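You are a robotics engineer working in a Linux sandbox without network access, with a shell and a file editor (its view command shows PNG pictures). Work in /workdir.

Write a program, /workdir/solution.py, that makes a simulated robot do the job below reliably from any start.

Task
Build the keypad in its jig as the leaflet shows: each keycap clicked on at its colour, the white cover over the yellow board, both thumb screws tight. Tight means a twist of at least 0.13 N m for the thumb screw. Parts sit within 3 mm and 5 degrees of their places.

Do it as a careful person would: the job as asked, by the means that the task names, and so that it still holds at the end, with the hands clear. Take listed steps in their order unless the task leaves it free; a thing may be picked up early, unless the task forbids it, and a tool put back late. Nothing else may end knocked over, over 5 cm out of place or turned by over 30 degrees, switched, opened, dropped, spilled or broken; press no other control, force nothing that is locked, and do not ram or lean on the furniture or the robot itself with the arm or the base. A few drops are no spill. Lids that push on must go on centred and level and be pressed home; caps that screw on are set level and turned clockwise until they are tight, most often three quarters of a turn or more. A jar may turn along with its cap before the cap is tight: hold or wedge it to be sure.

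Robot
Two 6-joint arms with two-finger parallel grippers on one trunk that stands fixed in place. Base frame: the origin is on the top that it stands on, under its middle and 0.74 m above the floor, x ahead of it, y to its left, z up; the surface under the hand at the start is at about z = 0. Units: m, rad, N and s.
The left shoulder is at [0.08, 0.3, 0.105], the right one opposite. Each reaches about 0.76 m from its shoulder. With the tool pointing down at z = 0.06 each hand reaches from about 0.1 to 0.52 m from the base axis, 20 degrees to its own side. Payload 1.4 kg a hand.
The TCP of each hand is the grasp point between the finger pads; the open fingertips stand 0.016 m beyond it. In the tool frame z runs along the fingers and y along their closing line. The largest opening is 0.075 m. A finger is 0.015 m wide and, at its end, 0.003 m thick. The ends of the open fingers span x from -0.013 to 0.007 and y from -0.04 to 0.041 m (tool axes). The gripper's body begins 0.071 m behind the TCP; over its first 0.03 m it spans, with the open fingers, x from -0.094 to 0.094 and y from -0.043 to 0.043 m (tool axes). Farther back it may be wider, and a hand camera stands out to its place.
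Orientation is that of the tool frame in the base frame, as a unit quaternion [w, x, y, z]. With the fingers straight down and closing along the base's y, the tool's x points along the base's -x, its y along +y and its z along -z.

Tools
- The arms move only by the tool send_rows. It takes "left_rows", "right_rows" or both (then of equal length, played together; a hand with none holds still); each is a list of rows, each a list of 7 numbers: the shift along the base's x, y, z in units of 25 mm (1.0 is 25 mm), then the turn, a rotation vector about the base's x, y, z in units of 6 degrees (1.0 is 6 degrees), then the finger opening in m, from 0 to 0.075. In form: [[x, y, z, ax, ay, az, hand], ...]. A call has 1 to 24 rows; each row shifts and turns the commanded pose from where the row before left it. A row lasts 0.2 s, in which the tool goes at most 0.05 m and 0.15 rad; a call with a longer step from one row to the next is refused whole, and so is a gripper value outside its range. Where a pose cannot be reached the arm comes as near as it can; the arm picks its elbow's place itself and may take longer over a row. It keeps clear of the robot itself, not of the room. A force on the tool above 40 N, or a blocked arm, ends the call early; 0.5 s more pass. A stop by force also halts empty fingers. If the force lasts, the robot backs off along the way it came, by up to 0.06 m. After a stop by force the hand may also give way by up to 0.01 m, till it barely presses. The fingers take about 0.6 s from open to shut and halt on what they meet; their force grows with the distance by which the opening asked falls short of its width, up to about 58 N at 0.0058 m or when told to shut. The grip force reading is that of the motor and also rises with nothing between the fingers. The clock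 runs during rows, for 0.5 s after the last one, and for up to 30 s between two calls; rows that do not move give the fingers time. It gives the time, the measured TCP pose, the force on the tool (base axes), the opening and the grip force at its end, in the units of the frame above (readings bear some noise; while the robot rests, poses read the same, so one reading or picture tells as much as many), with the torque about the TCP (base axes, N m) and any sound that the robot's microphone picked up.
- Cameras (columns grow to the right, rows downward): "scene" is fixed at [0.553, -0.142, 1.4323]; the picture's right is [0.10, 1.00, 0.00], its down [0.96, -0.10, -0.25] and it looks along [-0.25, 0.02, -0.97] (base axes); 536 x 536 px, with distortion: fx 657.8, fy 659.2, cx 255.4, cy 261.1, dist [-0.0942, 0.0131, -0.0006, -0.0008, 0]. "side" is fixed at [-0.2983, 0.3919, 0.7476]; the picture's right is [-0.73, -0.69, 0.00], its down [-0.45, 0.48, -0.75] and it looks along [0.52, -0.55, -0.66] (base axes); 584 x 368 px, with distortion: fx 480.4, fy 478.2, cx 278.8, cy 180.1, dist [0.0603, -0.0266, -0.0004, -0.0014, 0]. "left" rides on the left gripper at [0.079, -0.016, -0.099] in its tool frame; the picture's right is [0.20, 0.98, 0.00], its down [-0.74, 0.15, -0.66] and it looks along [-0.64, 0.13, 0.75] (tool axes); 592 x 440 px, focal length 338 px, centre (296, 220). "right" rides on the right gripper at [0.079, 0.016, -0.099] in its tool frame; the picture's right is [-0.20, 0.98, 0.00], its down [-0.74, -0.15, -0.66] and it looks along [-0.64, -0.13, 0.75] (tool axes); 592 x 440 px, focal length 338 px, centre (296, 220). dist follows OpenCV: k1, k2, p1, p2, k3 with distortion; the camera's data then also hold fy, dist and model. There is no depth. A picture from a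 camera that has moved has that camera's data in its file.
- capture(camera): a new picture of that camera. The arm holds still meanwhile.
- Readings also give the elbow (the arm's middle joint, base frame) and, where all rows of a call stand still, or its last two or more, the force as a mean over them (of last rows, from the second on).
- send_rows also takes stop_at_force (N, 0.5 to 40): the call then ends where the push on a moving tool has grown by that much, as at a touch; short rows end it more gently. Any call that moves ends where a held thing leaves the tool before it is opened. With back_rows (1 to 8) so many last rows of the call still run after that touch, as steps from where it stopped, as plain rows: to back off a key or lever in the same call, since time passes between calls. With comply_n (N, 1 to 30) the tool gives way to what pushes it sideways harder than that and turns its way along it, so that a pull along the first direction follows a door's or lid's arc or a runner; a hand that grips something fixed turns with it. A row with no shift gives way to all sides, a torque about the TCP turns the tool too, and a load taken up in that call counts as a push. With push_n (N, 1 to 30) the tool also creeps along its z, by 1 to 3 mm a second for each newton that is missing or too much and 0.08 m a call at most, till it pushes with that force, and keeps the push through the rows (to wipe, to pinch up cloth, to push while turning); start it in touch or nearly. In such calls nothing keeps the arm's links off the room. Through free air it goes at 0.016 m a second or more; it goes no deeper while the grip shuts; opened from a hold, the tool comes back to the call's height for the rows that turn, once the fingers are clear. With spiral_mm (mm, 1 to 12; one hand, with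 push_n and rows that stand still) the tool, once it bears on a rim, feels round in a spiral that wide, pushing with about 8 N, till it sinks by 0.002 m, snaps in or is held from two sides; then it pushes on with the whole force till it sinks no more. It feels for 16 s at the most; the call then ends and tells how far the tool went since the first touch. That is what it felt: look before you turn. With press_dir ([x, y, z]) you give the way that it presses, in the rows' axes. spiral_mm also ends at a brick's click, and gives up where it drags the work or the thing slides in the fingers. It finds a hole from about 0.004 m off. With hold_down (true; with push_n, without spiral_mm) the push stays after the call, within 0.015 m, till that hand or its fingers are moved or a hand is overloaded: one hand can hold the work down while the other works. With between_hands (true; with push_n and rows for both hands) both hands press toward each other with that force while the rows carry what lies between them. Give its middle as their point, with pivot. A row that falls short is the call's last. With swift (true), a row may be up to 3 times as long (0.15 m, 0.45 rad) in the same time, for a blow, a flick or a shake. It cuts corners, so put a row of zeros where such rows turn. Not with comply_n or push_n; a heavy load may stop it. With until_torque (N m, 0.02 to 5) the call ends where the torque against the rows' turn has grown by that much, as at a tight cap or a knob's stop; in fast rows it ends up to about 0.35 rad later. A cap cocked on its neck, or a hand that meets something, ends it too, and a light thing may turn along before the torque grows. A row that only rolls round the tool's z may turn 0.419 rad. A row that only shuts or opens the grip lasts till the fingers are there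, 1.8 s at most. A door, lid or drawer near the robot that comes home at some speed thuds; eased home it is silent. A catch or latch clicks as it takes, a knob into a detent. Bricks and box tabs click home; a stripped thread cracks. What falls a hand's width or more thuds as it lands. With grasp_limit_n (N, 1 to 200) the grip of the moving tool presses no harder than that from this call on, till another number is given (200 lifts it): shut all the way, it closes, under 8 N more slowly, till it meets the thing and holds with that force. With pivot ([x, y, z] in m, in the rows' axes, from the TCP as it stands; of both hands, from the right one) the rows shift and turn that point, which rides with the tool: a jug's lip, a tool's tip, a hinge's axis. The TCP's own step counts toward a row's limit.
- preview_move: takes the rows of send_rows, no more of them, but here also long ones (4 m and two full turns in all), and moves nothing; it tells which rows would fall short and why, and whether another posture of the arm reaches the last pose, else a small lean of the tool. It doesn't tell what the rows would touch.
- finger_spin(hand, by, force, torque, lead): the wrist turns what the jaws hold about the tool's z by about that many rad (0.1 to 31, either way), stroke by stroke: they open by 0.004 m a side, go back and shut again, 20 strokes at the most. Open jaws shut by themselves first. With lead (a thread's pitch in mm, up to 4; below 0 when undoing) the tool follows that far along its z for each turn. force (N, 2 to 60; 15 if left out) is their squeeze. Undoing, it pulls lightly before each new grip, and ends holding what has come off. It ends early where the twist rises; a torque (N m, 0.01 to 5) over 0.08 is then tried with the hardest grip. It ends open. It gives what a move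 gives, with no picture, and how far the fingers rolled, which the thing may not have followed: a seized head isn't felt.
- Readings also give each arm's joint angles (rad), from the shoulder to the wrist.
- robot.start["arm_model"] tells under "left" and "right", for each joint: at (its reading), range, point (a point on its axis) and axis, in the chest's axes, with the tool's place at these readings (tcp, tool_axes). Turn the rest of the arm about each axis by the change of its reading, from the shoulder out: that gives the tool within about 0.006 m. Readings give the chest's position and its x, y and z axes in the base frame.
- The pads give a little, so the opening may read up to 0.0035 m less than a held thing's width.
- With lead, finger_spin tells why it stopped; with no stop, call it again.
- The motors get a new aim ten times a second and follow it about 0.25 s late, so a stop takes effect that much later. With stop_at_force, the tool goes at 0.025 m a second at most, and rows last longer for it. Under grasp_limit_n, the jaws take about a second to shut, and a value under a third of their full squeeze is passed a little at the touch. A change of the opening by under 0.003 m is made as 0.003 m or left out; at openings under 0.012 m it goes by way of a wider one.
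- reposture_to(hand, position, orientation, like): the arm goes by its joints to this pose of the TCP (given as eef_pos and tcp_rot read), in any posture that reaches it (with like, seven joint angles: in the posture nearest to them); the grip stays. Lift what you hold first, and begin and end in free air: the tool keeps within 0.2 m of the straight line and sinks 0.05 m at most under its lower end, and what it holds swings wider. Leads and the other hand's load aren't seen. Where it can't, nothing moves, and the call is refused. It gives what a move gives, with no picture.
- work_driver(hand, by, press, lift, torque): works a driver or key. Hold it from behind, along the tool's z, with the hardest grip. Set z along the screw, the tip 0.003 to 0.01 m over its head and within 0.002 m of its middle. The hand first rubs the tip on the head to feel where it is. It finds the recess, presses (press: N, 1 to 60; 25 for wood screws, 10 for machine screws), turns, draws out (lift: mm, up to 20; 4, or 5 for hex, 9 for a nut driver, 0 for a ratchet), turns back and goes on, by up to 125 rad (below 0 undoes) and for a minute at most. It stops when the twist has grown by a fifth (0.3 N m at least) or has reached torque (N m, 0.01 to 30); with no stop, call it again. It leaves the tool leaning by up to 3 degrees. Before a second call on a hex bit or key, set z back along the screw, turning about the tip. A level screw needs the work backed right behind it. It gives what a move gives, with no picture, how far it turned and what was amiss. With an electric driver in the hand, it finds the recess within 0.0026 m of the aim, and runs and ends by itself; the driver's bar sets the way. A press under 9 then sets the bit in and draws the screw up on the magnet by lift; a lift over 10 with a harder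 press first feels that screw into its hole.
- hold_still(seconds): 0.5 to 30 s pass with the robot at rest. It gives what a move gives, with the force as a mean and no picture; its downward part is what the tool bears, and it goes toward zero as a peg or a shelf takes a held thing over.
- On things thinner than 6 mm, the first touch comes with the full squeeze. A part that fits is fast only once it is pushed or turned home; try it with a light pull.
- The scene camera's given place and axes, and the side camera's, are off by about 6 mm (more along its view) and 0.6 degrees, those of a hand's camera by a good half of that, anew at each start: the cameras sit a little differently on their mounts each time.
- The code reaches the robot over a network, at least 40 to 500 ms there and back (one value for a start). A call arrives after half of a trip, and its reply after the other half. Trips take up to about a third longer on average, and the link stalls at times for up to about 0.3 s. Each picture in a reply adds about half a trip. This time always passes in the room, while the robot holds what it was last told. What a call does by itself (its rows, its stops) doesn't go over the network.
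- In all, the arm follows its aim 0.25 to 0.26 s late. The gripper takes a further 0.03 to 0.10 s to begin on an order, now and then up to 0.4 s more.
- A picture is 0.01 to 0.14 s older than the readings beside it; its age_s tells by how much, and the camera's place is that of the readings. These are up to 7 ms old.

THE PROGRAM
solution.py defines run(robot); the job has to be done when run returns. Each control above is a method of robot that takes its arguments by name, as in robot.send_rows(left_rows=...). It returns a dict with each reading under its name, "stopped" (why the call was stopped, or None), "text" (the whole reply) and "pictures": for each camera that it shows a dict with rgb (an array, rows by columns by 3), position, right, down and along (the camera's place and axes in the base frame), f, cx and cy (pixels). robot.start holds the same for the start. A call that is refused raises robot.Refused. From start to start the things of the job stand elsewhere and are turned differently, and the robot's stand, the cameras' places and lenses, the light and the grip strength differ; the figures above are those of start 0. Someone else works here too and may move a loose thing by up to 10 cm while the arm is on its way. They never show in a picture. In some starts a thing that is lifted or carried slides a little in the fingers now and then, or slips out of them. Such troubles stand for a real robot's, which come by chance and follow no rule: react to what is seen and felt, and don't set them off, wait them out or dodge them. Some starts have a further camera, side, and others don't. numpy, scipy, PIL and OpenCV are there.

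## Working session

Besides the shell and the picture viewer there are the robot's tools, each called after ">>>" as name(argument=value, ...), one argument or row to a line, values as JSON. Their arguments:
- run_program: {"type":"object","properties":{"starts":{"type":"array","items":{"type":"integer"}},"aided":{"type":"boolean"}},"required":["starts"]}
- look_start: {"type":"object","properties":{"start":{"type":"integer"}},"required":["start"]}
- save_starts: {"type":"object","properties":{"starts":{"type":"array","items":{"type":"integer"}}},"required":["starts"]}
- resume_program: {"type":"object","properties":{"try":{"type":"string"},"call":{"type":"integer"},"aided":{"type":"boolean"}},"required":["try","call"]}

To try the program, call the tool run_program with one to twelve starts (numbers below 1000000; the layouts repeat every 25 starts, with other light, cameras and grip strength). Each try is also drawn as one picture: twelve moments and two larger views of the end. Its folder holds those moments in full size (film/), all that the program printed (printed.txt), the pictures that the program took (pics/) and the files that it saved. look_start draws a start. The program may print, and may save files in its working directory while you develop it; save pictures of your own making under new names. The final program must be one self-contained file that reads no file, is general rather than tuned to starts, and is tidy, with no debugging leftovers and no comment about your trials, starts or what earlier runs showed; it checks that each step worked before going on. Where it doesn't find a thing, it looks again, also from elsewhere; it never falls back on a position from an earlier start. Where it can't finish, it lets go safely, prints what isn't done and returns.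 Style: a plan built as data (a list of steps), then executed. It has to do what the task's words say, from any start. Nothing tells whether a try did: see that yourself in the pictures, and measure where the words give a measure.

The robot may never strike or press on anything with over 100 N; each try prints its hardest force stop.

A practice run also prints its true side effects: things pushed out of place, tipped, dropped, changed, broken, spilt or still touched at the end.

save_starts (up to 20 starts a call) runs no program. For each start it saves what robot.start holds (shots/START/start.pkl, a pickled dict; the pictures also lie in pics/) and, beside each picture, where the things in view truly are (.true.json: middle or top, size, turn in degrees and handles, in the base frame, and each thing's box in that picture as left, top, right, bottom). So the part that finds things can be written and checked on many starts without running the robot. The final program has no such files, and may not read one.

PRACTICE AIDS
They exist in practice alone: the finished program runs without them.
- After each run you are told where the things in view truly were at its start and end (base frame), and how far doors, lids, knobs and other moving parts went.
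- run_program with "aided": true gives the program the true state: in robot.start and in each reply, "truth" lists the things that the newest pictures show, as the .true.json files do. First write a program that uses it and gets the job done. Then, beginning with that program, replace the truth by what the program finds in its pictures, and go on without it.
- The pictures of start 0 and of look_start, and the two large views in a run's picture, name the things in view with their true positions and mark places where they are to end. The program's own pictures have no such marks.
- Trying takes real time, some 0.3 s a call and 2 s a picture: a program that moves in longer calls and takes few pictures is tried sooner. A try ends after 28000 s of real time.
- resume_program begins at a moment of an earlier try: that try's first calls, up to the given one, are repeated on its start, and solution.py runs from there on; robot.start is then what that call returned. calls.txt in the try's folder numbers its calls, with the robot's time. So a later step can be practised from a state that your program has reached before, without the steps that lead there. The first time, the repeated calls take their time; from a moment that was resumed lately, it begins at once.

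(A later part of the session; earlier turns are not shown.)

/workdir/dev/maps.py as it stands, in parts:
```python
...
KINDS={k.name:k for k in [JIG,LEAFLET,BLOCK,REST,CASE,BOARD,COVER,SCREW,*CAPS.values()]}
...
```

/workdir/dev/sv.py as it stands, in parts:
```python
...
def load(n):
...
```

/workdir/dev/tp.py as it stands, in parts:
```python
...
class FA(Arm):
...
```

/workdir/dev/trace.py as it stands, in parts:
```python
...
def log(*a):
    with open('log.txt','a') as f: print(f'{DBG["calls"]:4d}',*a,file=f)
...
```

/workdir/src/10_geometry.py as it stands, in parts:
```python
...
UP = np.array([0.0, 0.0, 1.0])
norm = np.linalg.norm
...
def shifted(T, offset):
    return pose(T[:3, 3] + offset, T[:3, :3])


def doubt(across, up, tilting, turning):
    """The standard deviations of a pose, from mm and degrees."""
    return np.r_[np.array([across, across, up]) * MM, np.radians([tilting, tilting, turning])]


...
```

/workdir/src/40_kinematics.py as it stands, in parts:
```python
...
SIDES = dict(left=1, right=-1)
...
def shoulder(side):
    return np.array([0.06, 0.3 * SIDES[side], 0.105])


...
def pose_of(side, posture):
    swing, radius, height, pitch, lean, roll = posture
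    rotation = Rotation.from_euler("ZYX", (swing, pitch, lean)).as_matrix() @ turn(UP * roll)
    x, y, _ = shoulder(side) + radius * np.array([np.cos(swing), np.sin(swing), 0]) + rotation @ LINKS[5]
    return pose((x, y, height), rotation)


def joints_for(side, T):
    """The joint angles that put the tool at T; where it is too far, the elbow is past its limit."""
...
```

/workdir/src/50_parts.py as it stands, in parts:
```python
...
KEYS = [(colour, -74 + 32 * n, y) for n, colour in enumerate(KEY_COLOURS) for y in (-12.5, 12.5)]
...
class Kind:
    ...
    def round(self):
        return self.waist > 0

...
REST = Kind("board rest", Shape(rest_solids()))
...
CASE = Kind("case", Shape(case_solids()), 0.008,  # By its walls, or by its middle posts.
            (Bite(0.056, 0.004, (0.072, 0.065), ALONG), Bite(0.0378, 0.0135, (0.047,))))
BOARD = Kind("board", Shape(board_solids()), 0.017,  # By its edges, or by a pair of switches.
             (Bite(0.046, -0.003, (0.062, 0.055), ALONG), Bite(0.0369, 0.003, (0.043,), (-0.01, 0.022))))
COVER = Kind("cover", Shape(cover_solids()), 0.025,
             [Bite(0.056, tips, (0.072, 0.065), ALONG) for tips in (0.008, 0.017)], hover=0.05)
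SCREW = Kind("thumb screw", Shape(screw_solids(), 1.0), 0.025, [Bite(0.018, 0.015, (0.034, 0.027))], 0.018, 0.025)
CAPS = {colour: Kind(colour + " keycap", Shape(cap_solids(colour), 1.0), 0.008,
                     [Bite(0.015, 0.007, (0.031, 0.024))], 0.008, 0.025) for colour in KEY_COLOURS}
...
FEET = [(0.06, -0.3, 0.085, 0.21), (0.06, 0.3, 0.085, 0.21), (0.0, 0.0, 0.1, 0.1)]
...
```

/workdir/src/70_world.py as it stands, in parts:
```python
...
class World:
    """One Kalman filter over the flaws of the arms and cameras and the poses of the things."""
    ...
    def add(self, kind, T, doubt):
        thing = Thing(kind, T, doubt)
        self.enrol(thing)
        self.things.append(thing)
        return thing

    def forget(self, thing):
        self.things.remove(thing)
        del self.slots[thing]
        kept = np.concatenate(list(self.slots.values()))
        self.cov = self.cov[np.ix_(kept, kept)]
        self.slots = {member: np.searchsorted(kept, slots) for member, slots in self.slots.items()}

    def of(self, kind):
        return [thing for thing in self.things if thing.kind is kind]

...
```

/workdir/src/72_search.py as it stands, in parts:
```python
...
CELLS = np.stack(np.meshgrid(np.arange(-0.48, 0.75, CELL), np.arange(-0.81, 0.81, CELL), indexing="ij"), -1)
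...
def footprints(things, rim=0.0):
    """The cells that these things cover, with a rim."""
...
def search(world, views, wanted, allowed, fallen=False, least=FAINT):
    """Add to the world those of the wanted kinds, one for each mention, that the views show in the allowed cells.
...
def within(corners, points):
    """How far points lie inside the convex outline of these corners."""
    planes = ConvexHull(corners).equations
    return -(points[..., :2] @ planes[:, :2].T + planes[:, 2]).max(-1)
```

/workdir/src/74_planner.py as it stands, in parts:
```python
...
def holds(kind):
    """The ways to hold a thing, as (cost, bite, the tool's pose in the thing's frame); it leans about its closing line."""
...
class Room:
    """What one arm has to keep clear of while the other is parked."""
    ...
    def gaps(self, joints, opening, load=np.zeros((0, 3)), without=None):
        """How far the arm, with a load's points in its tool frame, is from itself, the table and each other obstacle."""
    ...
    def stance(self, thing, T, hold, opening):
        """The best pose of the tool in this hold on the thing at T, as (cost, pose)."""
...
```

>>> run_program(
  starts=[500,503,505,506,507,508,511,512,515,522,523,524],
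  aided=true,
)

```text
start 500: the program ran to its end; ended at 1016 s after 484 calls; force stops 0; side effects: none; picture: runs/045_start500/film.png
truly, at the start (base frame, m): grey keypad case middle [0.152, -0.003, 0.016], turned 98.0 degrees; yellow keypad board middle [0.274, 0.174, 0.019], turned -94.0 degrees; white keypad cover middle [0.471, 0.225, 0.011], turned 29.0 degrees; red keycap middle [0.161, -0.446, 0.008], turned -144.0 degrees; red keycap middle [0.241, -0.195, 0.008], turned -109.0 degrees; green keycap middle [0.301, -0.306, 0.008], turned -171.0 degrees; green keycap middle [0.229, -0.357, 0.008], turned -108.0 degrees; blue keycap middle [0.228, -0.473, 0.008], turned 93.0 degrees; blue keycap middle [0.336, -0.391, 0.008], turned -92.0 degrees; orange keycap middle [0.237, -0.293, 0.008], turned 78.0 degrees; orange keycap middle [0.275, -0.534, 0.008], turned 47.0 degrees; black keycap middle [0.239, -0.396, 0.008], turned 169.0 degrees; black keycap middle [0.201, -0.437, 0.008], turned 121.0 degrees; thumb screw middle [0.412, -0.399, 0.017], turned -105.0 degrees; thumb screw middle [0.401, -0.441, 0.017], turned -105.0 degrees; board rest middle [0.274, 0.174, 0.007], turned -94.0 degrees
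truly, at the end (base frame, m): grey keypad case middle [0.335, -0.136, 0.024], turned -90.0 degrees; yellow keypad board middle [0.335, -0.13, 0.032], turned -90.0 degrees; white keypad cover middle [0.335, -0.13, 0.031], turned -90.0 degrees; red keycap middle [0.347, -0.056, 0.04], turned -69.0 degrees; red keycap middle [0.322, -0.056, 0.04], turned -66.0 degrees; green keycap middle [0.322, -0.088, 0.04], turned -81.0 degrees; green keycap middle [0.347, -0.088, 0.04], turned -48.0 degrees; blue keycap middle [0.347, -0.12, 0.04], turned 138.0 degrees; blue keycap middle [0.322, -0.12, 0.04], turned 13.0 degrees; orange keycap middle [0.322, -0.152, 0.04], turned 3.0 degrees; orange keycap middle [0.347, -0.152, 0.04], turned 107.0 degrees; black keycap middle [0.322, -0.184, 0.04], turned 123.0 degrees; black keycap middle [0.347, -0.184, 0.04], turned 151.0 degrees; thumb screw middle [0.334, -0.024, 0.046], turned -14.0 degrees; thumb screw middle [0.335, -0.236, 0.046], turned -103.0 degrees; screw block middle [0.409, -0.421, 0.007], turned -105.0 degrees
Trouble: the red keycap is not where it was
calls 484 cpu 67 MB 186

start 503: the program ran to its end; ended at 1207 s after 526 calls; force stops 0; side effects: none; picture: runs/045_start503/film.png
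truly, at the start (base frame, m): grey keypad case middle [0.234, 0.172, 0.016], turned -92.0 degrees; yellow keypad board middle [0.237, 0.449, 0.019], turned -119.0 degrees; white keypad cover middle [0.461, 0.549, 0.011], turned 32.0 degrees; red keycap middle [0.28, -0.227, 0.008], turned -9.0 degrees; red keycap middle [0.356, -0.015, 0.008], turned 10.0 degrees; green keycap middle [0.169, 0.076, 0.008], turned -54.0 degrees; green keycap middle [0.284, -0.117, 0.008], turned 125.0 degrees; blue keycap middle [0.378, -0.183, 0.008], turned 89.0 degrees; blue keycap middle [0.176, -0.071, 0.008], turned -88.0 degrees; orange keycap middle [0.392, 0.024, 0.008], turned -122.0 degrees; orange keycap middle [0.208, -0.193, 0.008], turned 24.0 degrees; black keycap middle [0.231, -0.112, 0.008], turned -87.0 degrees; black keycap middle [0.337, -0.261, 0.008], turned 104.0 degrees; thumb screw middle [0.509, -0.124, 0.013], turned -97.0 degrees; thumb screw middle [0.458, -0.076, 0.013], turned -175.0 degrees; leaflet middle [0.586, 0.165, 0.133], turned -89.0 degrees
truly, at the end (base frame, m): grey keypad case middle [0.334, 0.164, 0.024], turned -90.0 degrees; yellow keypad board middle [0.334, 0.171, 0.032], turned -90.0 degrees; white keypad cover middle [0.334, 0.17, 0.031], turned -90.0 degrees; red keycap middle [0.347, 0.245, 0.04], turned 81.0 degrees; red keycap middle [0.322, 0.245, 0.04], turned 145.0 degrees; green keycap middle [0.322, 0.213, 0.04], turned -68.0 degrees; green keycap middle [0.347, 0.213, 0.04], turned -174.0 degrees; blue keycap middle [0.346, 0.181, 0.04], turned -153.0 degrees; blue keycap middle [0.321, 0.181, 0.04], turned -73.0 degrees; orange keycap middle [0.321, 0.149, 0.04], turned 178.0 degrees; orange keycap middle [0.346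, 0.149, 0.04], turned 128.0 degrees; black keycap middle [0.321, 0.117, 0.04], turned 167.0 degrees; black keycap middle [0.346, 0.117, 0.04], turned -167.0 degrees; thumb screw middle [0.334, 0.064, 0.046], turned -127.0 degrees; thumb screw middle [0.334, 0.276, 0.046], turned 137.0 degrees; board rest middle [0.237, 0.449, 0.007], turned -119.0 degrees
calls 526 cpu 84 MB 172

start 505: the program ran to its end; ended at 1099 s after 500 calls; force stops 0; side effects: none; picture: runs/045_start505/film.png
truly, at the start (base frame, m): grey keypad case middle [0.186, 0.192, 0.016], turned -106.0 degrees; yellow keypad board middle [0.179, 0.452, 0.019], turned -88.0 degrees; white keypad cover middle [0.491, 0.464, 0.011], turned 12.0 degrees; red keycap middle [0.274, -0.224, 0.008], turned -147.0 degrees; red keycap middle [0.222, 0.001, 0.008], turned -81.0 degrees; green keycap middle [0.393, 0.009, 0.008], turned 72.0 degrees; green keycap middle [0.262, -0.166, 0.008], turned -122.0 degrees; blue keycap middle [0.336, -0.272, 0.008], turned 50.0 degrees; blue keycap middle [0.122, -0.05, 0.008], turned 63.0 degrees; orange keycap middle [0.331, -0.075, 0.008], turned -157.0 degrees; orange keycap middle [0.079, -0.171, 0.008], turned 112.0 degrees; black keycap middle [0.269, -0.106, 0.008], turned -117.0 degrees; black keycap middle [0.32, -0.179, 0.008], turned -49.0 degrees; thumb screw middle [0.531, -0.089, 0.013], turned -169.0 degrees; thumb screw middle [0.385, -0.172, 0.017], turned -90.0 degrees; screw block middle [0.385, -0.15, 0.007], turned -90.0 degrees
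truly, at the end (base frame, m): grey keypad case middle [0.335, 0.113, 0.024], turned -90.0 degrees; yellow keypad board middle [0.335, 0.119, 0.032], turned -90.0 degrees; white keypad cover middle [0.335, 0.119, 0.031], turned -90.0 degrees; red keycap middle [0.347, 0.193, 0.04], turned -58.0 degrees; red keycap middle [0.322, 0.193, 0.04], turned -51.0 degrees; green keycap middle [0.322, 0.161, 0.04], turned 12.0 degrees; green keycap middle [0.347, 0.161, 0.04], turned -62.0 degrees; blue keycap middle [0.347, 0.129, 0.04], turned -175.0 degrees; blue keycap middle [0.322, 0.129, 0.04], turned 62.0 degrees; orange keycap middle [0.322, 0.097, 0.04], turned -67.0 degrees; orange keycap middle [0.347, 0.097, 0.04], turned -9.0 degrees; black keycap middle [0.322, 0.065, 0.04], turned 137.0 degrees; black keycap middle [0.347, 0.065, 0.04], turned -79.0 degrees; thumb screw middle [0.335, 0.226, 0.046], turned 162.0 degrees; thumb screw middle [0.334, 0.014, 0.046], turned -19.0 degrees; board rest middle [0.179, 0.452, 0.007], turned -88.0 degrees
calls 500 cpu 84 MB 172

start 506: the program ran to its end; ended at 1052 s after 445 calls; force stops 0; side effects: none; picture: runs/045_start506/film.png
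truly, at the start (base frame, m): grey keypad case middle [0.218, -0.049, 0.016], turned -103.0 degrees; yellow keypad board middle [0.222, 0.197, 0.019], turned -85.0 degrees; white keypad cover middle [0.423, 0.061, 0.011], turned -95.0 degrees; red keycap middle [0.12, -0.457, 0.008], turned -107.0 degrees; red keycap middle [0.44, -0.254, 0.008], turned 13.0 degrees; green keycap middle [0.155, -0.236, 0.008], turned -52.0 degrees; green keycap middle [0.256, -0.409, 0.008], turned -53.0 degrees; blue keycap middle [0.339, -0.435, 0.008], turned 43.0 degrees; blue keycap middle [0.123, -0.388, 0.008], turned -151.0 degrees; orange keycap middle [0.26, -0.269, 0.008], turned -102.0 degrees; orange keycap middle [0.317, -0.528, 0.008], turned -8.0 degrees; black keycap middle [0.308, -0.387, 0.008], turned -161.0 degrees; black keycap middle [0.179, -0.48, 0.008], turned -119.0 degrees; thumb screw middle [0.385, -0.378, 0.017], turned -90.0 degrees; thumb screw middle [0.354, -0.318, 0.013], turned 124.0 degrees; board rest middle [0.222, 0.197, 0.007], turned -85.0 degrees
truly, at the end (base frame, m): grey keypad case middle [0.334, -0.137, 0.024], turned -90.0 degrees; yellow keypad board middle [0.335, -0.13, 0.032], turned -90.0 degrees; white keypad cover middle [0.335, -0.13, 0.031], turned -90.0 degrees; red keycap middle [0.347, -0.056, 0.04], turned -1.0 degrees; red keycap middle [0.322, -0.056, 0.04], turned -137.0 degrees; green keycap middle [0.322, -0.088, 0.04], turned 54.0 degrees; green keycap middle [0.347, -0.088, 0.04], turned -8.0 degrees; blue keycap middle [0.322, -0.12, 0.04], turned 147.0 degrees; blue keycap middle [0.347, -0.12, 0.04], turned 179.0 degrees; orange keycap middle [0.322, -0.152, 0.04], turned -28.0 degrees; orange keycap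 middle [0.347, -0.152, 0.04], turned 52.0 degrees; black keycap middle [0.322, -0.184, 0.04], turned -55.0 degrees; black keycap middle [0.347, -0.184, 0.04], turned -73.0 degrees; thumb screw middle [0.334, -0.236, 0.046], turned -89.0 degrees; thumb screw middle [0.335, -0.024, 0.046], turned 171.0 degrees; board rest middle [0.222, 0.197, 0.007], turned -85.0 degrees
calls 445 cpu 67 MB 187

start 507: the program ran to its end; ended at 977 s after 458 calls; force stops 0; side effects: none; picture: runs/045_start507/film.png
truly, at the start (base frame, m): grey keypad case middle [0.229, -0.064, 0.016], turned -94.0 degrees; yellow keypad board middle [0.263, 0.179, 0.019], turned -89.0 degrees; white keypad cover middle [0.433, 0.257, 0.011], turned 52.0 degrees; red keycap middle [0.414, -0.245, 0.008], turned 31.0 degrees; green keycap middle [0.206, -0.257, 0.008], turned -26.0 degrees; green keycap middle [0.251, -0.42, 0.008], turned 76.0 degrees; blue keycap middle [0.206, -0.491, 0.008], turned 4.0 degrees; blue keycap middle [0.175, -0.43, 0.008], turned 54.0 degrees; orange keycap middle [0.384, -0.305, 0.008], turned -124.0 degrees; orange keycap middle [0.359, -0.64, 0.008], turned -78.0 degrees; black keycap middle [0.257, -0.513, 0.008], turned -52.0 degrees; thumb screw middle [0.387, -0.411, 0.017], turned -96.0 degrees; thumb screw middle [0.382, -0.455, 0.017], turned -96.0 degrees; screw block middle [0.385, -0.433, 0.007], turned -96.0 degrees; board rest middle [0.263, 0.179, 0.007], turned -89.0 degrees; leaflet middle [0.58, -0.113, 0.133], turned -99.0 degrees
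truly, at the end (base frame, m): grey keypad case middle [0.335, -0.137, 0.024], turned -90.0 degrees; yellow keypad board middle [0.335, -0.13, 0.032], turned -90.0 degrees; white keypad cover middle [0.335, -0.13, 0.031], turned -90.0 degrees; red keycap middle [0.347, -0.056, 0.04], turned -174.0 degrees; red keycap middle [0.322, -0.056, 0.04], turned 31.0 degrees; green keycap middle [0.323, -0.088, 0.04], turned 79.0 degrees; green keycap middle [0.348, -0.088, 0.04], turned 120.0 degrees; blue keycap middle [0.348, -0.12, 0.04], turned 79.0 degrees; blue keycap middle [0.323, -0.12, 0.04], turned 39.0 degrees; orange keycap middle [0.323, -0.152, 0.04], turned -108.0 degrees; orange keycap middle [0.348, -0.152, 0.04], turned -79.0 degrees; black keycap middle [0.323, -0.184, 0.04], turned -142.0 degrees; black keycap middle [0.348, -0.184, 0.04], turned -22.0 degrees; thumb screw middle [0.334, -0.024, 0.046], turned -19.0 degrees; thumb screw middle [0.335, -0.236, 0.046], turned -91.0 degrees; screw block middle [0.388, -0.433, 0.007], turned -99.0 degrees
calls 458 cpu 65 MB 189

start 508: the program ran to its end; ended at 1082 s after 531 calls; force stops 0; side effects: none; picture: runs/045_start508/film.png
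truly, at the start (base frame, m): grey keypad case middle [0.206, 0.216, 0.016], turned 100.0 degrees; yellow keypad board middle [0.219, 0.473, 0.019], turned -125.0 degrees; white keypad cover middle [0.406, 0.473, 0.011], turned -67.0 degrees; red keycap middle [0.153, -0.095, 0.008], turned -95.0 degrees; red keycap middle [0.27, 0.042, 0.008], turned 46.0 degrees; green keycap middle [0.173, -0.012, 0.008], turned -97.0 degrees; green keycap middle [0.195, -0.142, 0.008], turned -62.0 degrees; blue keycap middle [0.272, -0.286, 0.008], turned 58.0 degrees; blue keycap middle [0.289, -0.157, 0.008], turned 15.0 degrees; orange keycap middle [0.333, -0.098, 0.008], turned -74.0 degrees; orange keycap middle [0.261, -0.211, 0.008], turned 106.0 degrees; black keycap middle [0.311, 0.001, 0.008], turned -82.0 degrees; black keycap middle [0.271, -0.097, 0.008], turned 51.0 degrees; thumb screw middle [0.45, 0.08, 0.013], turned -55.0 degrees; thumb screw middle [0.452, 0.001, 0.013], turned 107.0 degrees; leaflet middle [0.595, 0.172, 0.133], turned -91.0 degrees
truly, at the end (base frame, m): grey keypad case middle [0.334, 0.163, 0.024], turned -90.0 degrees; yellow keypad board middle [0.335, 0.169, 0.032], turned -90.0 degrees; white keypad cover middle [0.334, 0.169, 0.031], turned -90.0 degrees; red keycap middle [0.347, 0.243, 0.04], turned -140.0 degrees; red keycap middle [0.322, 0.243, 0.04], turned 30.0 degrees; green keycap middle [0.322, 0.211, 0.04], turned -82.0 degrees; green keycap middle [0.347, 0.211, 0.04], turned -77.0 degrees; blue keycap middle [0.347, 0.179, 0.04], turned -167.0 degrees; blue keycap middle [0.322, 0.179, 0.04], turned -122.0 degrees; orange keycap middle [0.322, 0.147, 0.04], turned 31.0 degrees; orange keycap middle [0.347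, 0.147, 0.04], turned -149.0 degrees; black keycap middle [0.322, 0.115, 0.04], turned -68.0 degrees; black keycap middle [0.347, 0.115, 0.04], turned 21.0 degrees; thumb screw middle [0.334, 0.275, 0.046], turned 82.0 degrees; thumb screw middle [0.334, 0.063, 0.046], turned 122.0 degrees; board rest middle [0.219, 0.473, 0.007], turned -125.0 degrees
Trouble: the red keycap is not where it was
calls 531 cpu 83 MB 188

start 511: the program ran to its end; ended at 1095 s after 458 calls; force stops 0; side effects: none; picture: runs/045_start511/film.png
truly, at the start (base frame, m): grey keypad case middle [0.124, 0.008, 0.016], turned -97.0 degrees; yellow keypad board middle [0.191, 0.41, 0.019], turned -56.0 degrees; white keypad cover middle [0.439, 0.526, 0.011], turned -27.0 degrees; red keycap middle [0.266, -0.169, 0.008], turned 116.0 degrees; red keycap middle [0.334, -0.115, 0.008], turned 42.0 degrees; green keycap middle [0.343, -0.076, 0.008], turned -63.0 degrees; green keycap middle [0.229, -0.161, 0.008], turned -109.0 degrees; blue keycap middle [0.251, -0.26, 0.008], turned 144.0 degrees; blue keycap middle [0.199, -0.235, 0.008], turned -148.0 degrees; orange keycap middle [0.267, -0.053, 0.008], turned 126.0 degrees; orange keycap middle [0.292, -0.284, 0.008], turned -118.0 degrees; black keycap middle [0.235, -0.098, 0.008], turned -90.0 degrees; black keycap middle [0.325, -0.221, 0.008], turned -66.0 degrees; thumb screw middle [0.404, -0.105, 0.017], turned -93.0 degrees; thumb screw middle [0.41, -0.203, 0.013], turned 79.0 degrees; leaflet middle [0.507, 0.202, 0.133], turned -88.0 degrees
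truly, at the end (base frame, m): grey keypad case middle [0.335, 0.113, 0.024], turned -90.0 degrees; yellow keypad board middle [0.335, 0.12, 0.032], turned -90.0 degrees; white keypad cover middle [0.335, 0.119, 0.031], turned -90.0 degrees; red keycap middle [0.348, 0.194, 0.04], turned 175.0 degrees; red keycap middle [0.323, 0.194, 0.04], turned 117.0 degrees; green keycap middle [0.323, 0.162, 0.04], turned 12.0 degrees; green keycap middle [0.348, 0.162, 0.04], turned -34.0 degrees; blue keycap middle [0.348, 0.13, 0.04], turned -172.0 degrees; blue keycap middle [0.323, 0.13, 0.04], turned 136.0 degrees; orange keycap middle [0.322, 0.098, 0.04], turned 125.0 degrees; orange keycap middle [0.347, 0.098, 0.04], turned -119.0 degrees; black keycap middle [0.322, 0.066, 0.04], turned -31.0 degrees; black keycap middle [0.347, 0.066, 0.04], turned -81.0 degrees; thumb screw middle [0.335, 0.226, 0.046], turned -137.0 degrees; thumb screw middle [0.334, 0.014, 0.046], turned 151.0 degrees; board rest middle [0.191, 0.41, 0.007], turned -56.0 degrees
calls 458 cpu 71 MB 188

start 512: the program ran to its end; ended at 1276 s after 529 calls; force stops 0; side effects: none; picture: runs/045_start512/film.png
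truly, at the start (base frame, m): grey keypad case middle [0.227, 0.194, 0.016], turned -91.0 degrees; yellow keypad board middle [0.202, 0.43, 0.019], turned -126.0 degrees; white keypad cover middle [0.391, 0.376, 0.011], turned -63.0 degrees; red keycap middle [0.24, -0.069, 0.008], turned 36.0 degrees; red keycap middle [0.306, 0.012, 0.008], turned 92.0 degrees; green keycap middle [0.142, 0.074, 0.008], turned -67.0 degrees; green keycap middle [0.426, -0.13, 0.008], turned -85.0 degrees; blue keycap middle [0.299, -0.179, 0.008], turned -37.0 degrees; blue keycap middle [0.111, -0.05, 0.008], turned 33.0 degrees; orange keycap middle [0.46, -0.019, 0.008], turned 90.0 degrees; orange keycap middle [0.227, -0.175, 0.008], turned 94.0 degrees; black keycap middle [0.396, 0.051, 0.008], turned -24.0 degrees; black keycap middle [0.483, -0.149, 0.008], turned -53.0 degrees; thumb screw middle [0.434, 0.031, 0.013], turned -151.0 degrees; thumb screw middle [0.512, -0.099, 0.013], turned -163.0 degrees; leaflet middle [0.59, 0.192, 0.133], turned -90.0 degrees
truly, at the end (base frame, m): grey keypad case middle [0.334, 0.164, 0.024], turned -90.0 degrees; yellow keypad board middle [0.334, 0.171, 0.032], turned -90.0 degrees; white keypad cover middle [0.335, 0.17, 0.031], turned -90.0 degrees; red keycap middle [0.347, 0.245, 0.04], turned 95.0 degrees; red keycap middle [0.322, 0.245, 0.04], turned -178.0 degrees; green keycap middle [0.322, 0.213, 0.04], turned -52.0 degrees; green keycap middle [0.347, 0.213, 0.04], turned 20.0 degrees; blue keycap middle [0.347, 0.181, 0.04], turned 68.0 degrees; blue keycap middle [0.322, 0.181, 0.04], turned 47.0 degrees; orange keycap middle [0.322, 0.149, 0.04], turned 148.0 degrees; orange keycap middle [0.347, 0.149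, 0.04], turned -160.0 degrees; black keycap middle [0.322, 0.117, 0.04], turned -100.0 degrees; black keycap middle [0.347, 0.117, 0.04], turned 36.0 degrees; thumb screw middle [0.334, 0.276, 0.046], turned 118.0 degrees; thumb screw middle [0.334, 0.064, 0.046], turned 164.0 degrees; board rest middle [0.202, 0.43, 0.007], turned -126.0 degrees
calls 529 cpu 89 MB 179

start 515: the program ran to its end; ended at 1061 s after 493 calls; force stops 0; side effects: none; picture: runs/045_start515/film.png
truly, at the start (base frame, m): grey keypad case middle [0.114, 0.08, 0.016], turned 100.0 degrees; yellow keypad board middle [0.281, 0.322, 0.019], turned -117.0 degrees; white keypad cover middle [0.408, 0.397, 0.011], turned -88.0 degrees; red keycap middle [0.25, -0.233, 0.008], turned -161.0 degrees; red keycap middle [0.221, 0.032, 0.008], turned -153.0 degrees; green keycap middle [0.257, 0.111, 0.008], turned -40.0 degrees; green keycap middle [0.417, -0.154, 0.008], turned 150.0 degrees; blue keycap middle [0.501, -0.225, 0.008], turned -7.0 degrees; blue keycap middle [0.064, -0.138, 0.008], turned -12.0 degrees; orange keycap middle [0.405, -0.052, 0.008], turned -70.0 degrees; orange keycap middle [0.173, -0.183, 0.008], turned -164.0 degrees; black keycap middle [0.182, -0.129, 0.008], turned 165.0 degrees; black keycap middle [0.232, -0.136, 0.008], turned -115.0 degrees; thumb screw middle [0.474, -0.049, 0.017], turned -106.0 degrees; thumb screw middle [0.462, -0.092, 0.017], turned -106.0 degrees; board rest middle [0.281, 0.322, 0.007], turned -117.0 degrees
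truly, at the end (base frame, m): grey keypad case middle [0.335, 0.113, 0.024], turned -90.0 degrees; yellow keypad board middle [0.335, 0.119, 0.032], turned -90.0 degrees; white keypad cover middle [0.335, 0.119, 0.031], turned -90.0 degrees; red keycap middle [0.348, 0.193, 0.04], turned -69.0 degrees; red keycap middle [0.323, 0.193, 0.04], turned -108.0 degrees; green keycap middle [0.323, 0.161, 0.04], turned -54.0 degrees; green keycap middle [0.348, 0.161, 0.04], turned -90.0 degrees; blue keycap middle [0.348, 0.129, 0.04], turned 8.0 degrees; blue keycap middle [0.323, 0.129, 0.04], turned -118.0 degrees; orange keycap middle [0.323, 0.097, 0.04], turned -10.0 degrees; orange keycap middle [0.348, 0.097, 0.04], turned 91.0 degrees; black keycap middle [0.348, 0.065, 0.04], turned 105.0 degrees; black keycap middle [0.323, 0.065, 0.04], turned 140.0 degrees; thumb screw middle [0.335, 0.225, 0.046], turned -130.0 degrees; thumb screw middle [0.335, 0.013, 0.046], turned -119.0 degrees; board rest middle [0.281, 0.322, 0.007], turned -117.0 degrees
calls 493 cpu 94 MB 184

start 522: the program ran to its end; ended at 1075 s after 527 calls; force stops 0; side effects: none; picture: runs/045_start522/film.png
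truly, at the start (base frame, m): grey keypad case middle [0.245, 0.137, 0.016], turned -89.0 degrees; yellow keypad board middle [0.216, 0.402, 0.019], turned -85.0 degrees; white keypad cover middle [0.472, 0.524, 0.011], turned 176.0 degrees; red keycap middle [0.124, -0.128, 0.008], turned 85.0 degrees; green keycap middle [0.125, 0.086, 0.008], turned -85.0 degrees; green keycap middle [0.34, -0.115, 0.008], turned -91.0 degrees; blue keycap middle [0.34, -0.25, 0.008], turned 110.0 degrees; orange keycap middle [0.275, -0.278, 0.008], turned -138.0 degrees; black keycap middle [0.135, -0.03, 0.008], turned -93.0 degrees; black keycap middle [0.469, -0.15, 0.008], turned 146.0 degrees; thumb screw middle [0.509, -0.085, 0.013], turned -79.0 degrees; thumb screw middle [0.404, -0.013, 0.013], turned -50.0 degrees; leaflet middle [0.553, 0.2, 0.133], turned -89.0 degrees; screw block middle [0.385, -0.1, 0.007], turned -90.0 degrees; board rest middle [0.216, 0.402, 0.007], turned -85.0 degrees
truly, at the end (base frame, m): grey keypad case middle [0.334, 0.163, 0.024], turned -90.0 degrees; yellow keypad board middle [0.335, 0.169, 0.032], turned -90.0 degrees; white keypad cover middle [0.335, 0.169, 0.031], turned -90.0 degrees; red keycap middle [0.347, 0.243, 0.04], turned 40.0 degrees; red keycap middle [0.322, 0.243, 0.04], turned 177.0 degrees; green keycap middle [0.322, 0.211, 0.04], turned -71.0 degrees; green keycap middle [0.347, 0.211, 0.04], turned 45.0 degrees; blue keycap middle [0.347, 0.179, 0.04], turned -121.0 degrees; blue keycap middle [0.322, 0.179, 0.04], turned -60.0 degrees; orange keycap middle [0.322, 0.147, 0.04], turned -25.0 degrees; orange keycap middle [0.347, 0.147, 0.04], turned -3.0 degrees; black keycap middle [0.322, 0.115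, 0.04], turned -78.0 degrees; black keycap middle [0.347, 0.115, 0.04], turned -139.0 degrees; thumb screw middle [0.334, 0.063, 0.046], turned -147.0 degrees; thumb screw middle [0.334, 0.275, 0.046], turned 50.0 degrees; board rest middle [0.216, 0.403, 0.007], turned -85.0 degrees
Trouble: the blue keycap is not where it was
calls 527 cpu 91 MB 184

start 523: the program ran to its end; ended at 1258 s after 556 calls; force stops 0; side effects: none; picture: runs/045_start523/film.png
truly, at the start (base frame, m): grey keypad case middle [0.192, 0.177, 0.016], turned 97.0 degrees; yellow keypad board middle [0.229, 0.493, 0.019], turned -100.0 degrees; white keypad cover middle [0.509, 0.482, 0.011], turned -59.0 degrees; red keycap middle [0.181, -0.257, 0.008], turned -173.0 degrees; red keycap middle [0.288, -0.041, 0.008], turned 8.0 degrees; green keycap middle [0.164, -0.053, 0.008], turned -122.0 degrees; green keycap middle [0.242, -0.051, 0.008], turned -39.0 degrees; blue keycap middle [0.401, -0.288, 0.008], turned 86.0 degrees; blue keycap middle [0.146, -0.162, 0.008], turned 54.0 degrees; orange keycap middle [0.201, 0.009, 0.008], turned -122.0 degrees; orange keycap middle [0.238, -0.313, 0.008], turned 41.0 degrees; black keycap middle [0.29, -0.077, 0.008], turned 114.0 degrees; black keycap middle [0.245, -0.128, 0.008], turned -131.0 degrees; thumb screw middle [0.38, -0.023, 0.017], turned -85.0 degrees; thumb screw middle [0.396, -0.139, 0.013], turned -27.0 degrees; leaflet middle [0.538, 0.089, 0.133], turned -95.0 degrees
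truly, at the end (base frame, m): grey keypad case middle [0.335, 0.163, 0.024], turned -90.0 degrees; yellow keypad board middle [0.335, 0.17, 0.032], turned -90.0 degrees; white keypad cover middle [0.334, 0.17, 0.031], turned -90.0 degrees; red keycap middle [0.348, 0.244, 0.04], turned -52.0 degrees; red keycap middle [0.323, 0.244, 0.04], turned 53.0 degrees; green keycap middle [0.348, 0.212, 0.04], turned -47.0 degrees; green keycap middle [0.323, 0.212, 0.04], turned -54.0 degrees; blue keycap middle [0.348, 0.18, 0.04], turned -139.0 degrees; blue keycap middle [0.323, 0.18, 0.04], turned -66.0 degrees; orange keycap middle [0.323, 0.148, 0.04], turned -136.0 degrees; orange keycap middle [0.348, 0.148, 0.04], turned -169.0 degrees; black keycap middle [0.323, 0.116, 0.04], turned 40.0 degrees; black keycap middle [0.348, 0.116, 0.04], turned -176.0 degrees; thumb screw middle [0.335, 0.276, 0.046], turned -74.0 degrees; thumb screw middle [0.334, 0.064, 0.046], turned 103.0 degrees; board rest middle [0.23, 0.493, 0.007], turned -100.0 degrees
Trouble: the board slipped out of the fingers
Trouble: the cover is not seen in the fingers
Trouble: the cover slipped out of the fingers
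calls 556 cpu 110 MB 179

start 524: the program ran to its end; ended at 1238 s after 519 calls; force stops 0; side effects: none; picture: runs/045_start524/film.png
truly, at the start (base frame, m): grey keypad case middle [0.214, 0.161, 0.016], turned -100.0 degrees; yellow keypad board middle [0.149, 0.461, 0.019], turned -71.0 degrees; white keypad cover middle [0.48, 0.465, 0.011], turned 84.0 degrees; red keycap middle [0.26, -0.136, 0.008], turned -101.0 degrees; red keycap middle [0.356, -0.052, 0.008], turned -81.0 degrees; green keycap middle [0.288, -0.017, 0.008], turned -55.0 degrees; green keycap middle [0.259, -0.094, 0.008], turned -103.0 degrees; blue keycap middle [0.425, -0.3, 0.008], turned 173.0 degrees; blue keycap middle [0.062, -0.05, 0.008], turned 79.0 degrees; orange keycap middle [0.3, -0.078, 0.008], turned -54.0 degrees; orange keycap middle [0.249, -0.288, 0.008], turned 126.0 degrees; black keycap middle [0.161, -0.054, 0.008], turned 21.0 degrees; black keycap middle [0.345, -0.136, 0.008], turned 7.0 degrees; thumb screw middle [0.426, -0.101, 0.017], turned -110.0 degrees; thumb screw middle [0.411, -0.142, 0.017], turned -110.0 degrees; screw block middle [0.419, -0.121, 0.007], turned -110.0 degrees
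truly, at the end (base frame, m): grey keypad case middle [0.335, 0.163, 0.024], turned -90.0 degrees; yellow keypad board middle [0.335, 0.17, 0.032], turned -90.0 degrees; white keypad cover middle [0.335, 0.17, 0.031], turned -90.0 degrees; red keycap middle [0.348, 0.244, 0.04], turned -131.0 degrees; red keycap middle [0.323, 0.244, 0.04], turned -157.0 degrees; green keycap middle [0.323, 0.212, 0.04], turned -56.0 degrees; green keycap middle [0.348, 0.212, 0.04], turned -104.0 degrees; blue keycap middle [0.347, 0.18, 0.04], turned -52.0 degrees; blue keycap middle [0.322, 0.18, 0.04], turned -28.0 degrees; orange keycap middle [0.322, 0.148, 0.04], turned -144.0 degrees; orange keycap middle [0.347, 0.148, 0.04], turned -101.0 degrees; black keycap middle [0.322, 0.116, 0.04], turned 22.0 degrees; black keycap middle [0.347, 0.116, 0.04], turned 67.0 degrees; thumb screw middle [0.335, 0.276, 0.046], turned 107.0 degrees; thumb screw middle [0.334, 0.064, 0.046], turned -117.0 degrees; board rest middle [0.149, 0.461, 0.007], turned -71.0 degrees
Trouble: the blue keycap is not where it was
calls 519 cpu 85 MB 174
```

```bash
cd /workdir; cat > dev/mv.py <<'E'
import re,glob,numpy as np
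n=0;tot=0
for f in sorted(glob.glob('/workdir/runs/0[34][0-9]_*/log.txt')):
    run=f.split('/')[-2]
    if run[:3] not in ('031','034','035','043','044','045','028','036'): continue
    tot+=1
    L=[l for l in open(f) if re.search(r'STOCK|TROUBLE| pick ',l)]
    for i,l in enumerate(L):
        if 'is not where it was' in l and ' pick ' in L[i-1]:
            m=re.search(r'pick (.*?) \[(\S+) (\S+)',L[i-1]); name=m[1]; a=np.array([float(m[2]),float(m[3])])
            for k in L[i+1:i+4]:
                m=re.search(re.escape(name)+r' \[(\S+) (\S+) (\S+) yaw (\S+) tilt (\S+)\]',k)
                if m and 'STOCK' in k:
                    b=np.array([float(m[1]),float(m[2])]); print(run,l.split()[0],name,a.round(),b.round(),round(np.linalg.norm(b-a)),'tilt',m[5]); break
print(tot)
E
python3 dev/mv.py; cat dev/tp.py
```

```text
043_start222 68 red keycap [334.  10.] [250. -21.] 90 tilt 0.0
043_start303 321 cover [468. 550.] [440. 485.] 71 tilt 0.6
043_start317 232 green keycap [214. -90.] [176. -98.] 39 tilt 0.0
043_start321 219 green keycap [ 235. -124.] [ 182. -128.] 54 tilt 0.0
044_start409 74 red keycap [250.   7.] [261.  84.] 78 tilt 0.0
044_start418 133 red keycap [ 148. -418.] [ 109. -328.] 98 tilt 0.0
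045_start500 70 red keycap [ 243. -191.] [ 212. -249.] 66 tilt 0.0
045_start508 91 red keycap [147. -94.] [ 217. -122.] 75 tilt 0.0
045_start522 166 blue keycap [ 338. -249.] [ 358. -185.] 67 tilt 0.0
045_start524 180 blue keycap [219.   0.] [188.  49.] 58 tilt 0.0
57
import sys,time; sys.path.insert(0,'/workdir/dev')
from maps import *
class FA(Arm):
    def __init__(s,side,err): s.side,s.error,s.held,s.refused=side,err,None,[]; s.joints=s.parked=joints_for(side,pose_of(side,(0,.19,.15,np.pi,0,0)))
def f(T): return f'({T[0,3]*1e3:.0f},{T[1,3]*1e3:.0f},{np.degrees(heading(T)):.0f})'
def g(gr,T):
    h=inverse(T)@gr.T; tip=apply(h,(0,0,TIP))
    return f'{gr.room.arm.side[0].upper()} c{gr.cost:.1f} l{np.degrees(np.arcsin(gr.T[2,0])):.0f} o{tip[0]*1e3:.0f}'
for n in [int(a) for a in sys.argv[1:] if a.isdigit()]:
    th,err,bare,table=pickle.load(open(f'/workdir/dev/worlds/{n+25}.pkl','rb'))
    arms=[FA(h,err[h]) for h in SIDES]; w=World([])
    for name,T in th: w.add(KINDS[name],T,doubt(1,1,1,1))
    if w.of(BOARD): w.add(REST,shifted(w.of(BOARD)[0].T,-UP*0.013),doubt(1,1,1,1))
    walls=np.vstack([table,[(-.25,.3),(-.25,-.3)]])
    bare=cv2.morphologyEx(np.uint8(bare),cv2.MORPH_CLOSE,np.ones((3,3)))>0
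    for a,o in (arms,arms[::-1]):
        for sw in range(50,-1,-10):
            a.parked=a.joints=joints_for(a.side,pose_of(a.side,(np.radians(sw)*SIDES[a.side],.19,.15,np.pi,0,0)))
            if Room(w,a,o,walls).gaps(a.parked,0.03).min()>0.012: break
    steps=[(CASE,JIG,flat(0,0,0,.008)),(BOARD,CASE,flat(0,0,0,.018))]+[(CAPS[c],BOARD,flat(x*MM,y*MM,0,.0056)) for c,x,y in KEYS]+[(COVER,CASE,flat(0,0,0,.012))]+[(SCREW,COVER,flat(.106*e,0,0,.0165)) for e in ENDS]
    done=set(); out=[]; t0=time.time(); holes=[w.of(COVER)[0]] if w.of(COVER) else []
    for kind,base,at in steps:
        if not w.of(base): out.append('NO '+base.name); continue
        goal=w.of(base)[0].T@at; loose=[t for t in w.of(kind) if t not in done]
        if not loose: out.append('NO '+kind.name); continue
        t=min(loose,key=lambda t:norm(t.T[:3,3]-goal[:3,3])); s=kind.name[:5]+':'
        def spots():
            return free_spots(w,t,table,bare)
        for leg in range(3):
            t1=time.time()
            try: take,place,put=plan_move([Room(w,a,o,walls) for a,o in (arms,arms[::-1])],t,goal,spots)
            except TypeError as e: s+=' FAIL'+f(t.T); break
            s+=f' {g(take,t.T)}>{put.cost:.1f}'+('' if place is goal else f(place))+(f' [{time.time()-t1:.0f}s]' if time.time()-t1>3 else ''); 
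            if not kind.round or 1:
                m=np.zeros(bare.shape,np.uint8); cv2.fillConvexPoly(m,cv2.convexHull(np.int32((apply(t.T,kind.shape.corners)[:,1::-1]-CELLS[0,0,::-1])/CELL)),1); bare|=cv2.dilate(m,np.ones((15,15)))>0
            t.T=place
            if place is goal: break
        t.T=goal; done.add(t); ('v' in sys.argv or 'FAIL' in s or (leg and not kind.round) or leg>1 or put.cost>4 or (leg and kind is SCREW)) and out.append(s.replace(' l0','').replace(' l-0','').replace(' o0','').replace(' o-0',''))
    J=Job.__new__(Job); J.world,J.arms,J.table,J.bulk=w,arms,table,walls
    for t in w.of(SCREW):
        try: a,P=J.stroke_range(t,shifted(t.T,-UP*.0015)); out.append(f'{a.side[0]}{len(P)}')
        except Trouble: out.append('NOSTROKE')
    print(n,f'{time.time()-t0:.0f}s',' | '.join(out),flush=True)
```

```bash
cd /workdir/dev; cat > mc.py <<'E'
src=open('/workdir/dev/tp.py').read(); exec(src.split('for n in [int')[0])
np.set_printoptions(precision=0,suppress=True,linewidth=200)
rng=np.random.default_rng(int(sys.argv[1])); tot=Counter(); bad=Counter()
for n in [int(a) for a in sys.argv[2:]]:
    th,err,bare,table=pickle.load(open(f'/workdir/dev/worlds/{n+25}.pkl','rb'))
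    arms=[FA(h,err[h]) for h in SIDES]; w=World([])
    for name,T in th: w.add(KINDS[name],T,doubt(1,1,1,1))
    if w.of(BOARD): w.add(REST,shifted(w.of(BOARD)[0].T,-UP*0.013),doubt(1,1,1,1))
    walls=np.vstack([table,[(-.25,.3),(-.25,-.3)]])
    for a,o in (arms,arms[::-1]):
        for sw in range(50,-1,-10):
            a.parked=a.joints=joints_for(a.side,pose_of(a.side,(np.radians(sw)*SIDES[a.side],.19,.15,np.pi,0,0)))
            if Room(w,a,o,walls).gaps(a.parked,0.03).min()>0.012: break
    order=[CASE,BOARD]+[CAPS[c] for c,x,y in KEYS]+[COVER,SCREW,SCREW]; out=[]
    for kind in order:
        if not w.of(kind): continue
        t=w.of(kind)[0]; T0=t.T
        occ=footprints([o for o in w.things if o is not t and not (kind is BOARD and o.kind is REST)],0.002)
        for x,y,l,wd in FEET[:2]: occ|=(abs(CELLS-(x,y))<(0.038,0.102)).all(-1)
        occ|=norm(CELLS,axis=-1)<0.048
        k=0
        for _ in range(60):
            a=rng.uniform(0,6.283); t.T=shifted(T0,rng.uniform(.05,.1)*np.array([np.cos(a),np.sin(a),0]))
            fp=footprints([t])
            if (fp&occ).any() or within(table,CELLS[fp]).min()<0.005 or T0[2,3]>0.002: continue
            rooms=[Room(w,a,o,walls) for a,o in (arms,arms[::-1])]
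            rooms.sort(key=lambda r:norm(shoulder(r.arm.side)-t.T[:3,3]))
            ok=any(r.stance(t,t.T,h,min(b.openings))[0]<np.inf for c,b,h in sorted(holds(kind),key=lambda x:x[0]) for r in rooms)
            nm=kind.name.split()[-1]; tot[nm]+=1; bad[nm]+=not ok
            if not ok: out.append(f'{nm}{(t.T[:2,3]*1e3).round().astype(int).tolist()}')
            k+=1
            if k>=10: break
        w.forget(t)
    print(n,*out,flush=True)
print(dict(tot),dict(bad))
E
(timeout 550 python3 mc.py 1 0 1 2 3 4 5 6 7 8 9 10 11 > /tmp/mc1.txt 2>&1 &) ; timeout 550 python3 mc.py 2 12 13 14 15 17 18 19 20 21 22 23 24 > /tmp/mc2.txt 2>&1; sleep 15; cat /tmp/mc1.txt /tmp/mc2.txt
```

```text
0
1 keycap[107, -249] keycap[222, -555]
2
3 screw[602, -84] screw[555, -48]
4
5 keycap[32, -53] cover[549, 461] cover[568, 433] screw[597, -87] screw[598, -83]
6 keycap[111, -291] cover[442, 9]
7 keycap[378, -707]
8
9 keycap[486, -37] cover[560, 493] screw[602, -30] screw[603, -29]
10
11
{'case': 111, 'keycap': 1190, 'cover': 119, 'screw': 110} {'case': 0, 'keycap': 6, 'cover': 4, 'screw': 6}
12
13 keycap[14, -66]
14
15 keycap[7, -63] cover[431, 354]
17
18 keycap[82, -414] keycap[121, -325] keycap[122, -317] keycap[116, -358] keycap[64, -411] cover[570, 153] cover[567, 175]
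19 screw[521, 15] screw[550, 11]
20 cover[545, 616] cover[514, 622] cover[516, 611] cover[495, 641] cover[545, 605]
21
22 keycap[58, 12] screw[536, -36] screw[512, -33] screw[595, -50]
23 cover[540, 546] cover[582, 470] cover[577, 513] cover[495, 540] cover[487, 565] cover[566, 530]
24 keycap[-6, -65]
{'case': 119, 'keycap': 1200, 'cover': 116, 'screw': 120} {'case': 0, 'keycap': 9, 'cover': 14, 'screw': 5}
```

```bash
cd /workdir; ls shots/16/pics shots/41/pics 2>/dev/null; python3 - <<'E'
import json,glob
for f in glob.glob('/workdir/shots/16/pics/*scene*.true.json'):
    d=json.load(open(f))
    for t in (d if isinstance(d,list) else d.get('things',d)):
        print({k:v for k,v in t.items() if k in('name','middle','top','centre','turn','turn_deg','yaw')})
E
cd dev; timeout 500 python3 h3.py 2>&1 | cut -c1-200
```

```text
shots/16/pics:
000_left.json
000_left.png
000_left.true.json
000_right.json
000_right.png
000_right.true.json
000_scene.json
000_scene.png
000_scene.true.json
000_side.json
000_side.png
000_side.true.json
{'name': 'grey keypad case', 'centre': [0.256, 0.095, 0.016], 'yaw': 93.0}
{'name': 'yellow keypad board', 'centre': [-0.094, -0.132, 0.019], 'yaw': 80.0}
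{'name': 'white keypad cover', 'centre': [-0.343, 0.069, 0.011], 'yaw': 40.0}
{'name': 'red keycap', 'centre': [0.394, 0.182, 0.008], 'yaw': 82.0}
{'name': 'red keycap', 'centre': [0.175, 0.345, 0.008], 'yaw': 87.0}
{'name': 'green keycap', 'centre': [0.228, 0.292, 0.008], 'yaw': 71.0}
{'name': 'green keycap', 'centre': [0.328, 0.356, 0.008], 'yaw': -127.0}
{'name': 'blue keycap', 'centre': [0.375, 0.509, 0.008], 'yaw': -5.0}
{'name': 'blue keycap', 'centre': [0.188, 0.307, 0.008], 'yaw': 159.0}
{'name': 'orange keycap', 'centre': [0.287, 0.286, 0.008], 'yaw': -35.0}
{'name': 'orange keycap', 'centre': [0.382, 0.404, 0.008], 'yaw': 166.0}
{'name': 'black keycap', 'centre': [0.348, 0.25, 0.008], 'yaw': -43.0}
{'name': 'black keycap', 'centre': [0.414, 0.363, 0.008], 'yaw': -69.0}
{'name': 'thumb screw', 'centre': [0.224, 0.418, 0.017], 'yaw': 69.0}
{'name': 'thumb screw', 'centre': [0.24, 0.459, 0.017], 'yaw': 69.0}
{'name': 'screw block', 'centre': [0.232, 0.439, 0.007], 'yaw': 69.0}
case at start left 49 ok 45 | 36 idx2 lean 10 hd 92 sl 0.28 o -3 | 35 idx2 lean 0 hd 92 sl 0.44 o 0
case at start right 29 ok 24 | 31 idx4 lean -28 hd -88 sl 0.83 o -8 | 30 idx4 lean -20 hd -88 sl 0.64 o -5
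case in jig left 82 ok 0 | -2 idx5 lean 0 hd 44 sl 0.42 o -55 | -3 idx0 lean 0 hd 44 sl 0.39 o -30
case in jig right 21 ok 0 | -10 idx5 lean -28 hd -136 sl 0.63 o -63 | -14 idx6 lean -20 hd -136 sl 0.49 o -60
board start left 28 ok 0 | -14 idx5 lean -36 hd 79 sl 0.63 o -1 | -15 idx5 lean -36 hd 79 sl 0.64 o -21
board start right 59 ok 4 | 19 idx2 lean 0 hd -101 sl 0.36 o -10 | 10 idx4 lean -10 hd -101 sl 0.36 o 19
board in left 93 ok 0 | -1 idx1 lean 0 hd 44 sl 0.35 o -30 | -2 idx5 lean 0 hd 44 sl 0.38 o -55
board in right 23 ok 0 | -8 idx5 lean -28 hd -136 sl 0.59 o -63 | -15 idx6 lean -36 hd -136 sl 0.75 o -39
cover start left 0 ok 0
cover start right 0 ok 0
cover on left 108 ok 1 | 1 idx0 lean -10 hd 44 sl 0.33 o -52 | 1 idx5 lean 0 hd 44 sl 0.26 o -55
cover on right 30 ok 0 | -13 idx6 lean -36 hd -136 sl 0.64 o -39 | -13 idx6 lean -28 hd -136 sl 0.48 o -63
red -74 -12.5 left 144 ok 87 | 24 idx7 lean -36 hd 119 sl 0.43 o 2 | 22 idx7 lean -28 hd 119 sl 0.53 o 2
red -74 -12.5 right 95 ok 10 | 8 idx5 lean 20 hd 149 sl 0.07 o 1 | 8 idx5 lean -36 hd -31 sl 0.69 o 2
red -74 12.5 left 138 ok 86 | 24 idx7 lean 36 hd 164 sl 0.25 o 5 | 23 idx7 lean 28 hd 164 sl 0.28 o 4
red -74 12.5 right 83 ok 3 | 6 idx6 lean 36 hd 149 sl 0.06 o 2 | 5 idx6 lean 28 hd 149 sl 0.04 o 2
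green -42 -12.5 left 148 ok 97 | 26 idx5 lean 28 hd 134 sl 0.15 o 0 | 24 idx1 lean 36 hd 149 sl 0.13 o 2
green -42 -12.5 right 83 ok 8 | 6 idx6 lean -36 hd -61 sl 0.97 o -2 | 5 idx6 lean 36 hd 149 sl 0.18 o 2
green -42 12.5 left 142 ok 73 | 16 idx1 lean 28 hd 29 sl 0.14 o -7 | 14 idx0 lean 36 hd 14 sl 0.12 o -8
green -42 12.5 right 71 ok 0 | -6 idx6 lean 36 hd 149 sl 0.11 o 2 | -6 idx6 lean 28 hd 149 sl 0.09 o 2
blue -10 -12.5 left 152 ok 15 | 11 idx1 lean 36 hd 119 sl 0.05 o -2 | 10 idx1 lean 20 hd 104 sl 0.17 o -3
blue -10 -12.5 right 64 ok 0 | -7 idx5 lean -36 hd -91 sl 1.02 o -7 | -9 idx6 lean -36 hd -76 sl 1.01 o -5
blue -10 12.5 left 139 ok 0 | -4 idx0 lean 36 hd 104 sl 0.06 o -5 | -4 idx1 lean 20 hd 89 sl 0.17 o -4
blue -10 12.5 right 49 ok 0 | -23 idx6 lean -36 hd -91 sl 0.98 o -7 | -25 idx6 lean -36 hd -106 sl 0.94 o -8
orange 22 -12.5 left 150 ok 2 | 2 idx1 lean 36 hd 119 sl 0.06 o -2 | 2 idx0 lean 36 hd 134 sl 0.07 o 0
orange 22 -12.5 right 45 ok 0 | -22 idx6 lean -36 hd -61 sl 0.85 o -2 | -23 idx6 lean -36 hd -76 sl 0.96 o -5
orange 22 12.5 left 127 ok 0 | -17 idx0 lean 36 hd 119 sl 0.07 o -2 | -18 idx0 lean 36 hd 104 sl 0.07 o -5
orange 22 12.5 right 38 ok 0 | -39 idx6 lean -36 hd -61 sl 0.83 o -2 | -39 idx6 lean -28 hd -61 sl 0.59 o -2
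black 54 -12.5 left 144 ok 17 | 11 idx0 lean 36 hd 179 sl 0.11 o 7 | 10 idx1 lean 36 hd 164 sl 0.09 o 5
black 54 -12.5 right 33 ok 0 | -20 idx6 lean -36 hd -31 sl 0.22 o 2 | -21 idx6 lean -36 hd -46 sl 0.55 o 0
black 54 12.5 left 115 ok 0 | -6 idx0 lean 36 hd 179 sl 0.10 o 7 | -8 idx1 lean 28 hd 179 sl 0.12 o 5
black 54 12.5 right 22 ok 0 | -37 idx6 lean -36 hd -46 sl 0.44 o 0 | -37 idx6 lean -36 hd -91 sl 0.81 o -7
screw -1 left 132 ok 61 | 27 idx5 lean 20 hd -31 sl 0.14 o -1 | 26 idx5 lean 28 hd -16 sl 0.12 o -4 | 26 idx5 lean -36 hd 134 sl 0.29 o -0
screw -1 right 92 ok 0 | 1 idx6 lean -28 hd -31 sl 0.58 o 2 | 0 idx5 lean -28 hd -46 sl 0.71 o 0 | 0 idx6 lean 20 hd 179 sl 0.25 o 4
screw 1 left 114 ok 21 | 16 idx0 lean 36 hd 179 sl 0.02 o 7 | 13 idx0 lean 28 hd 179 sl 0.06 o 5 | 12 idx0 lean 36 hd -166 sl 0.03 o 8
screw 1 right 6 ok 0 | -27 idx6 lean -36 hd -61 sl 0.18 o -2 | -38 idx6 lean -36 hd -76 sl 0.41 o -5 | -46 idx6 lean -36 hd -121 sl 0.41 o -9
```

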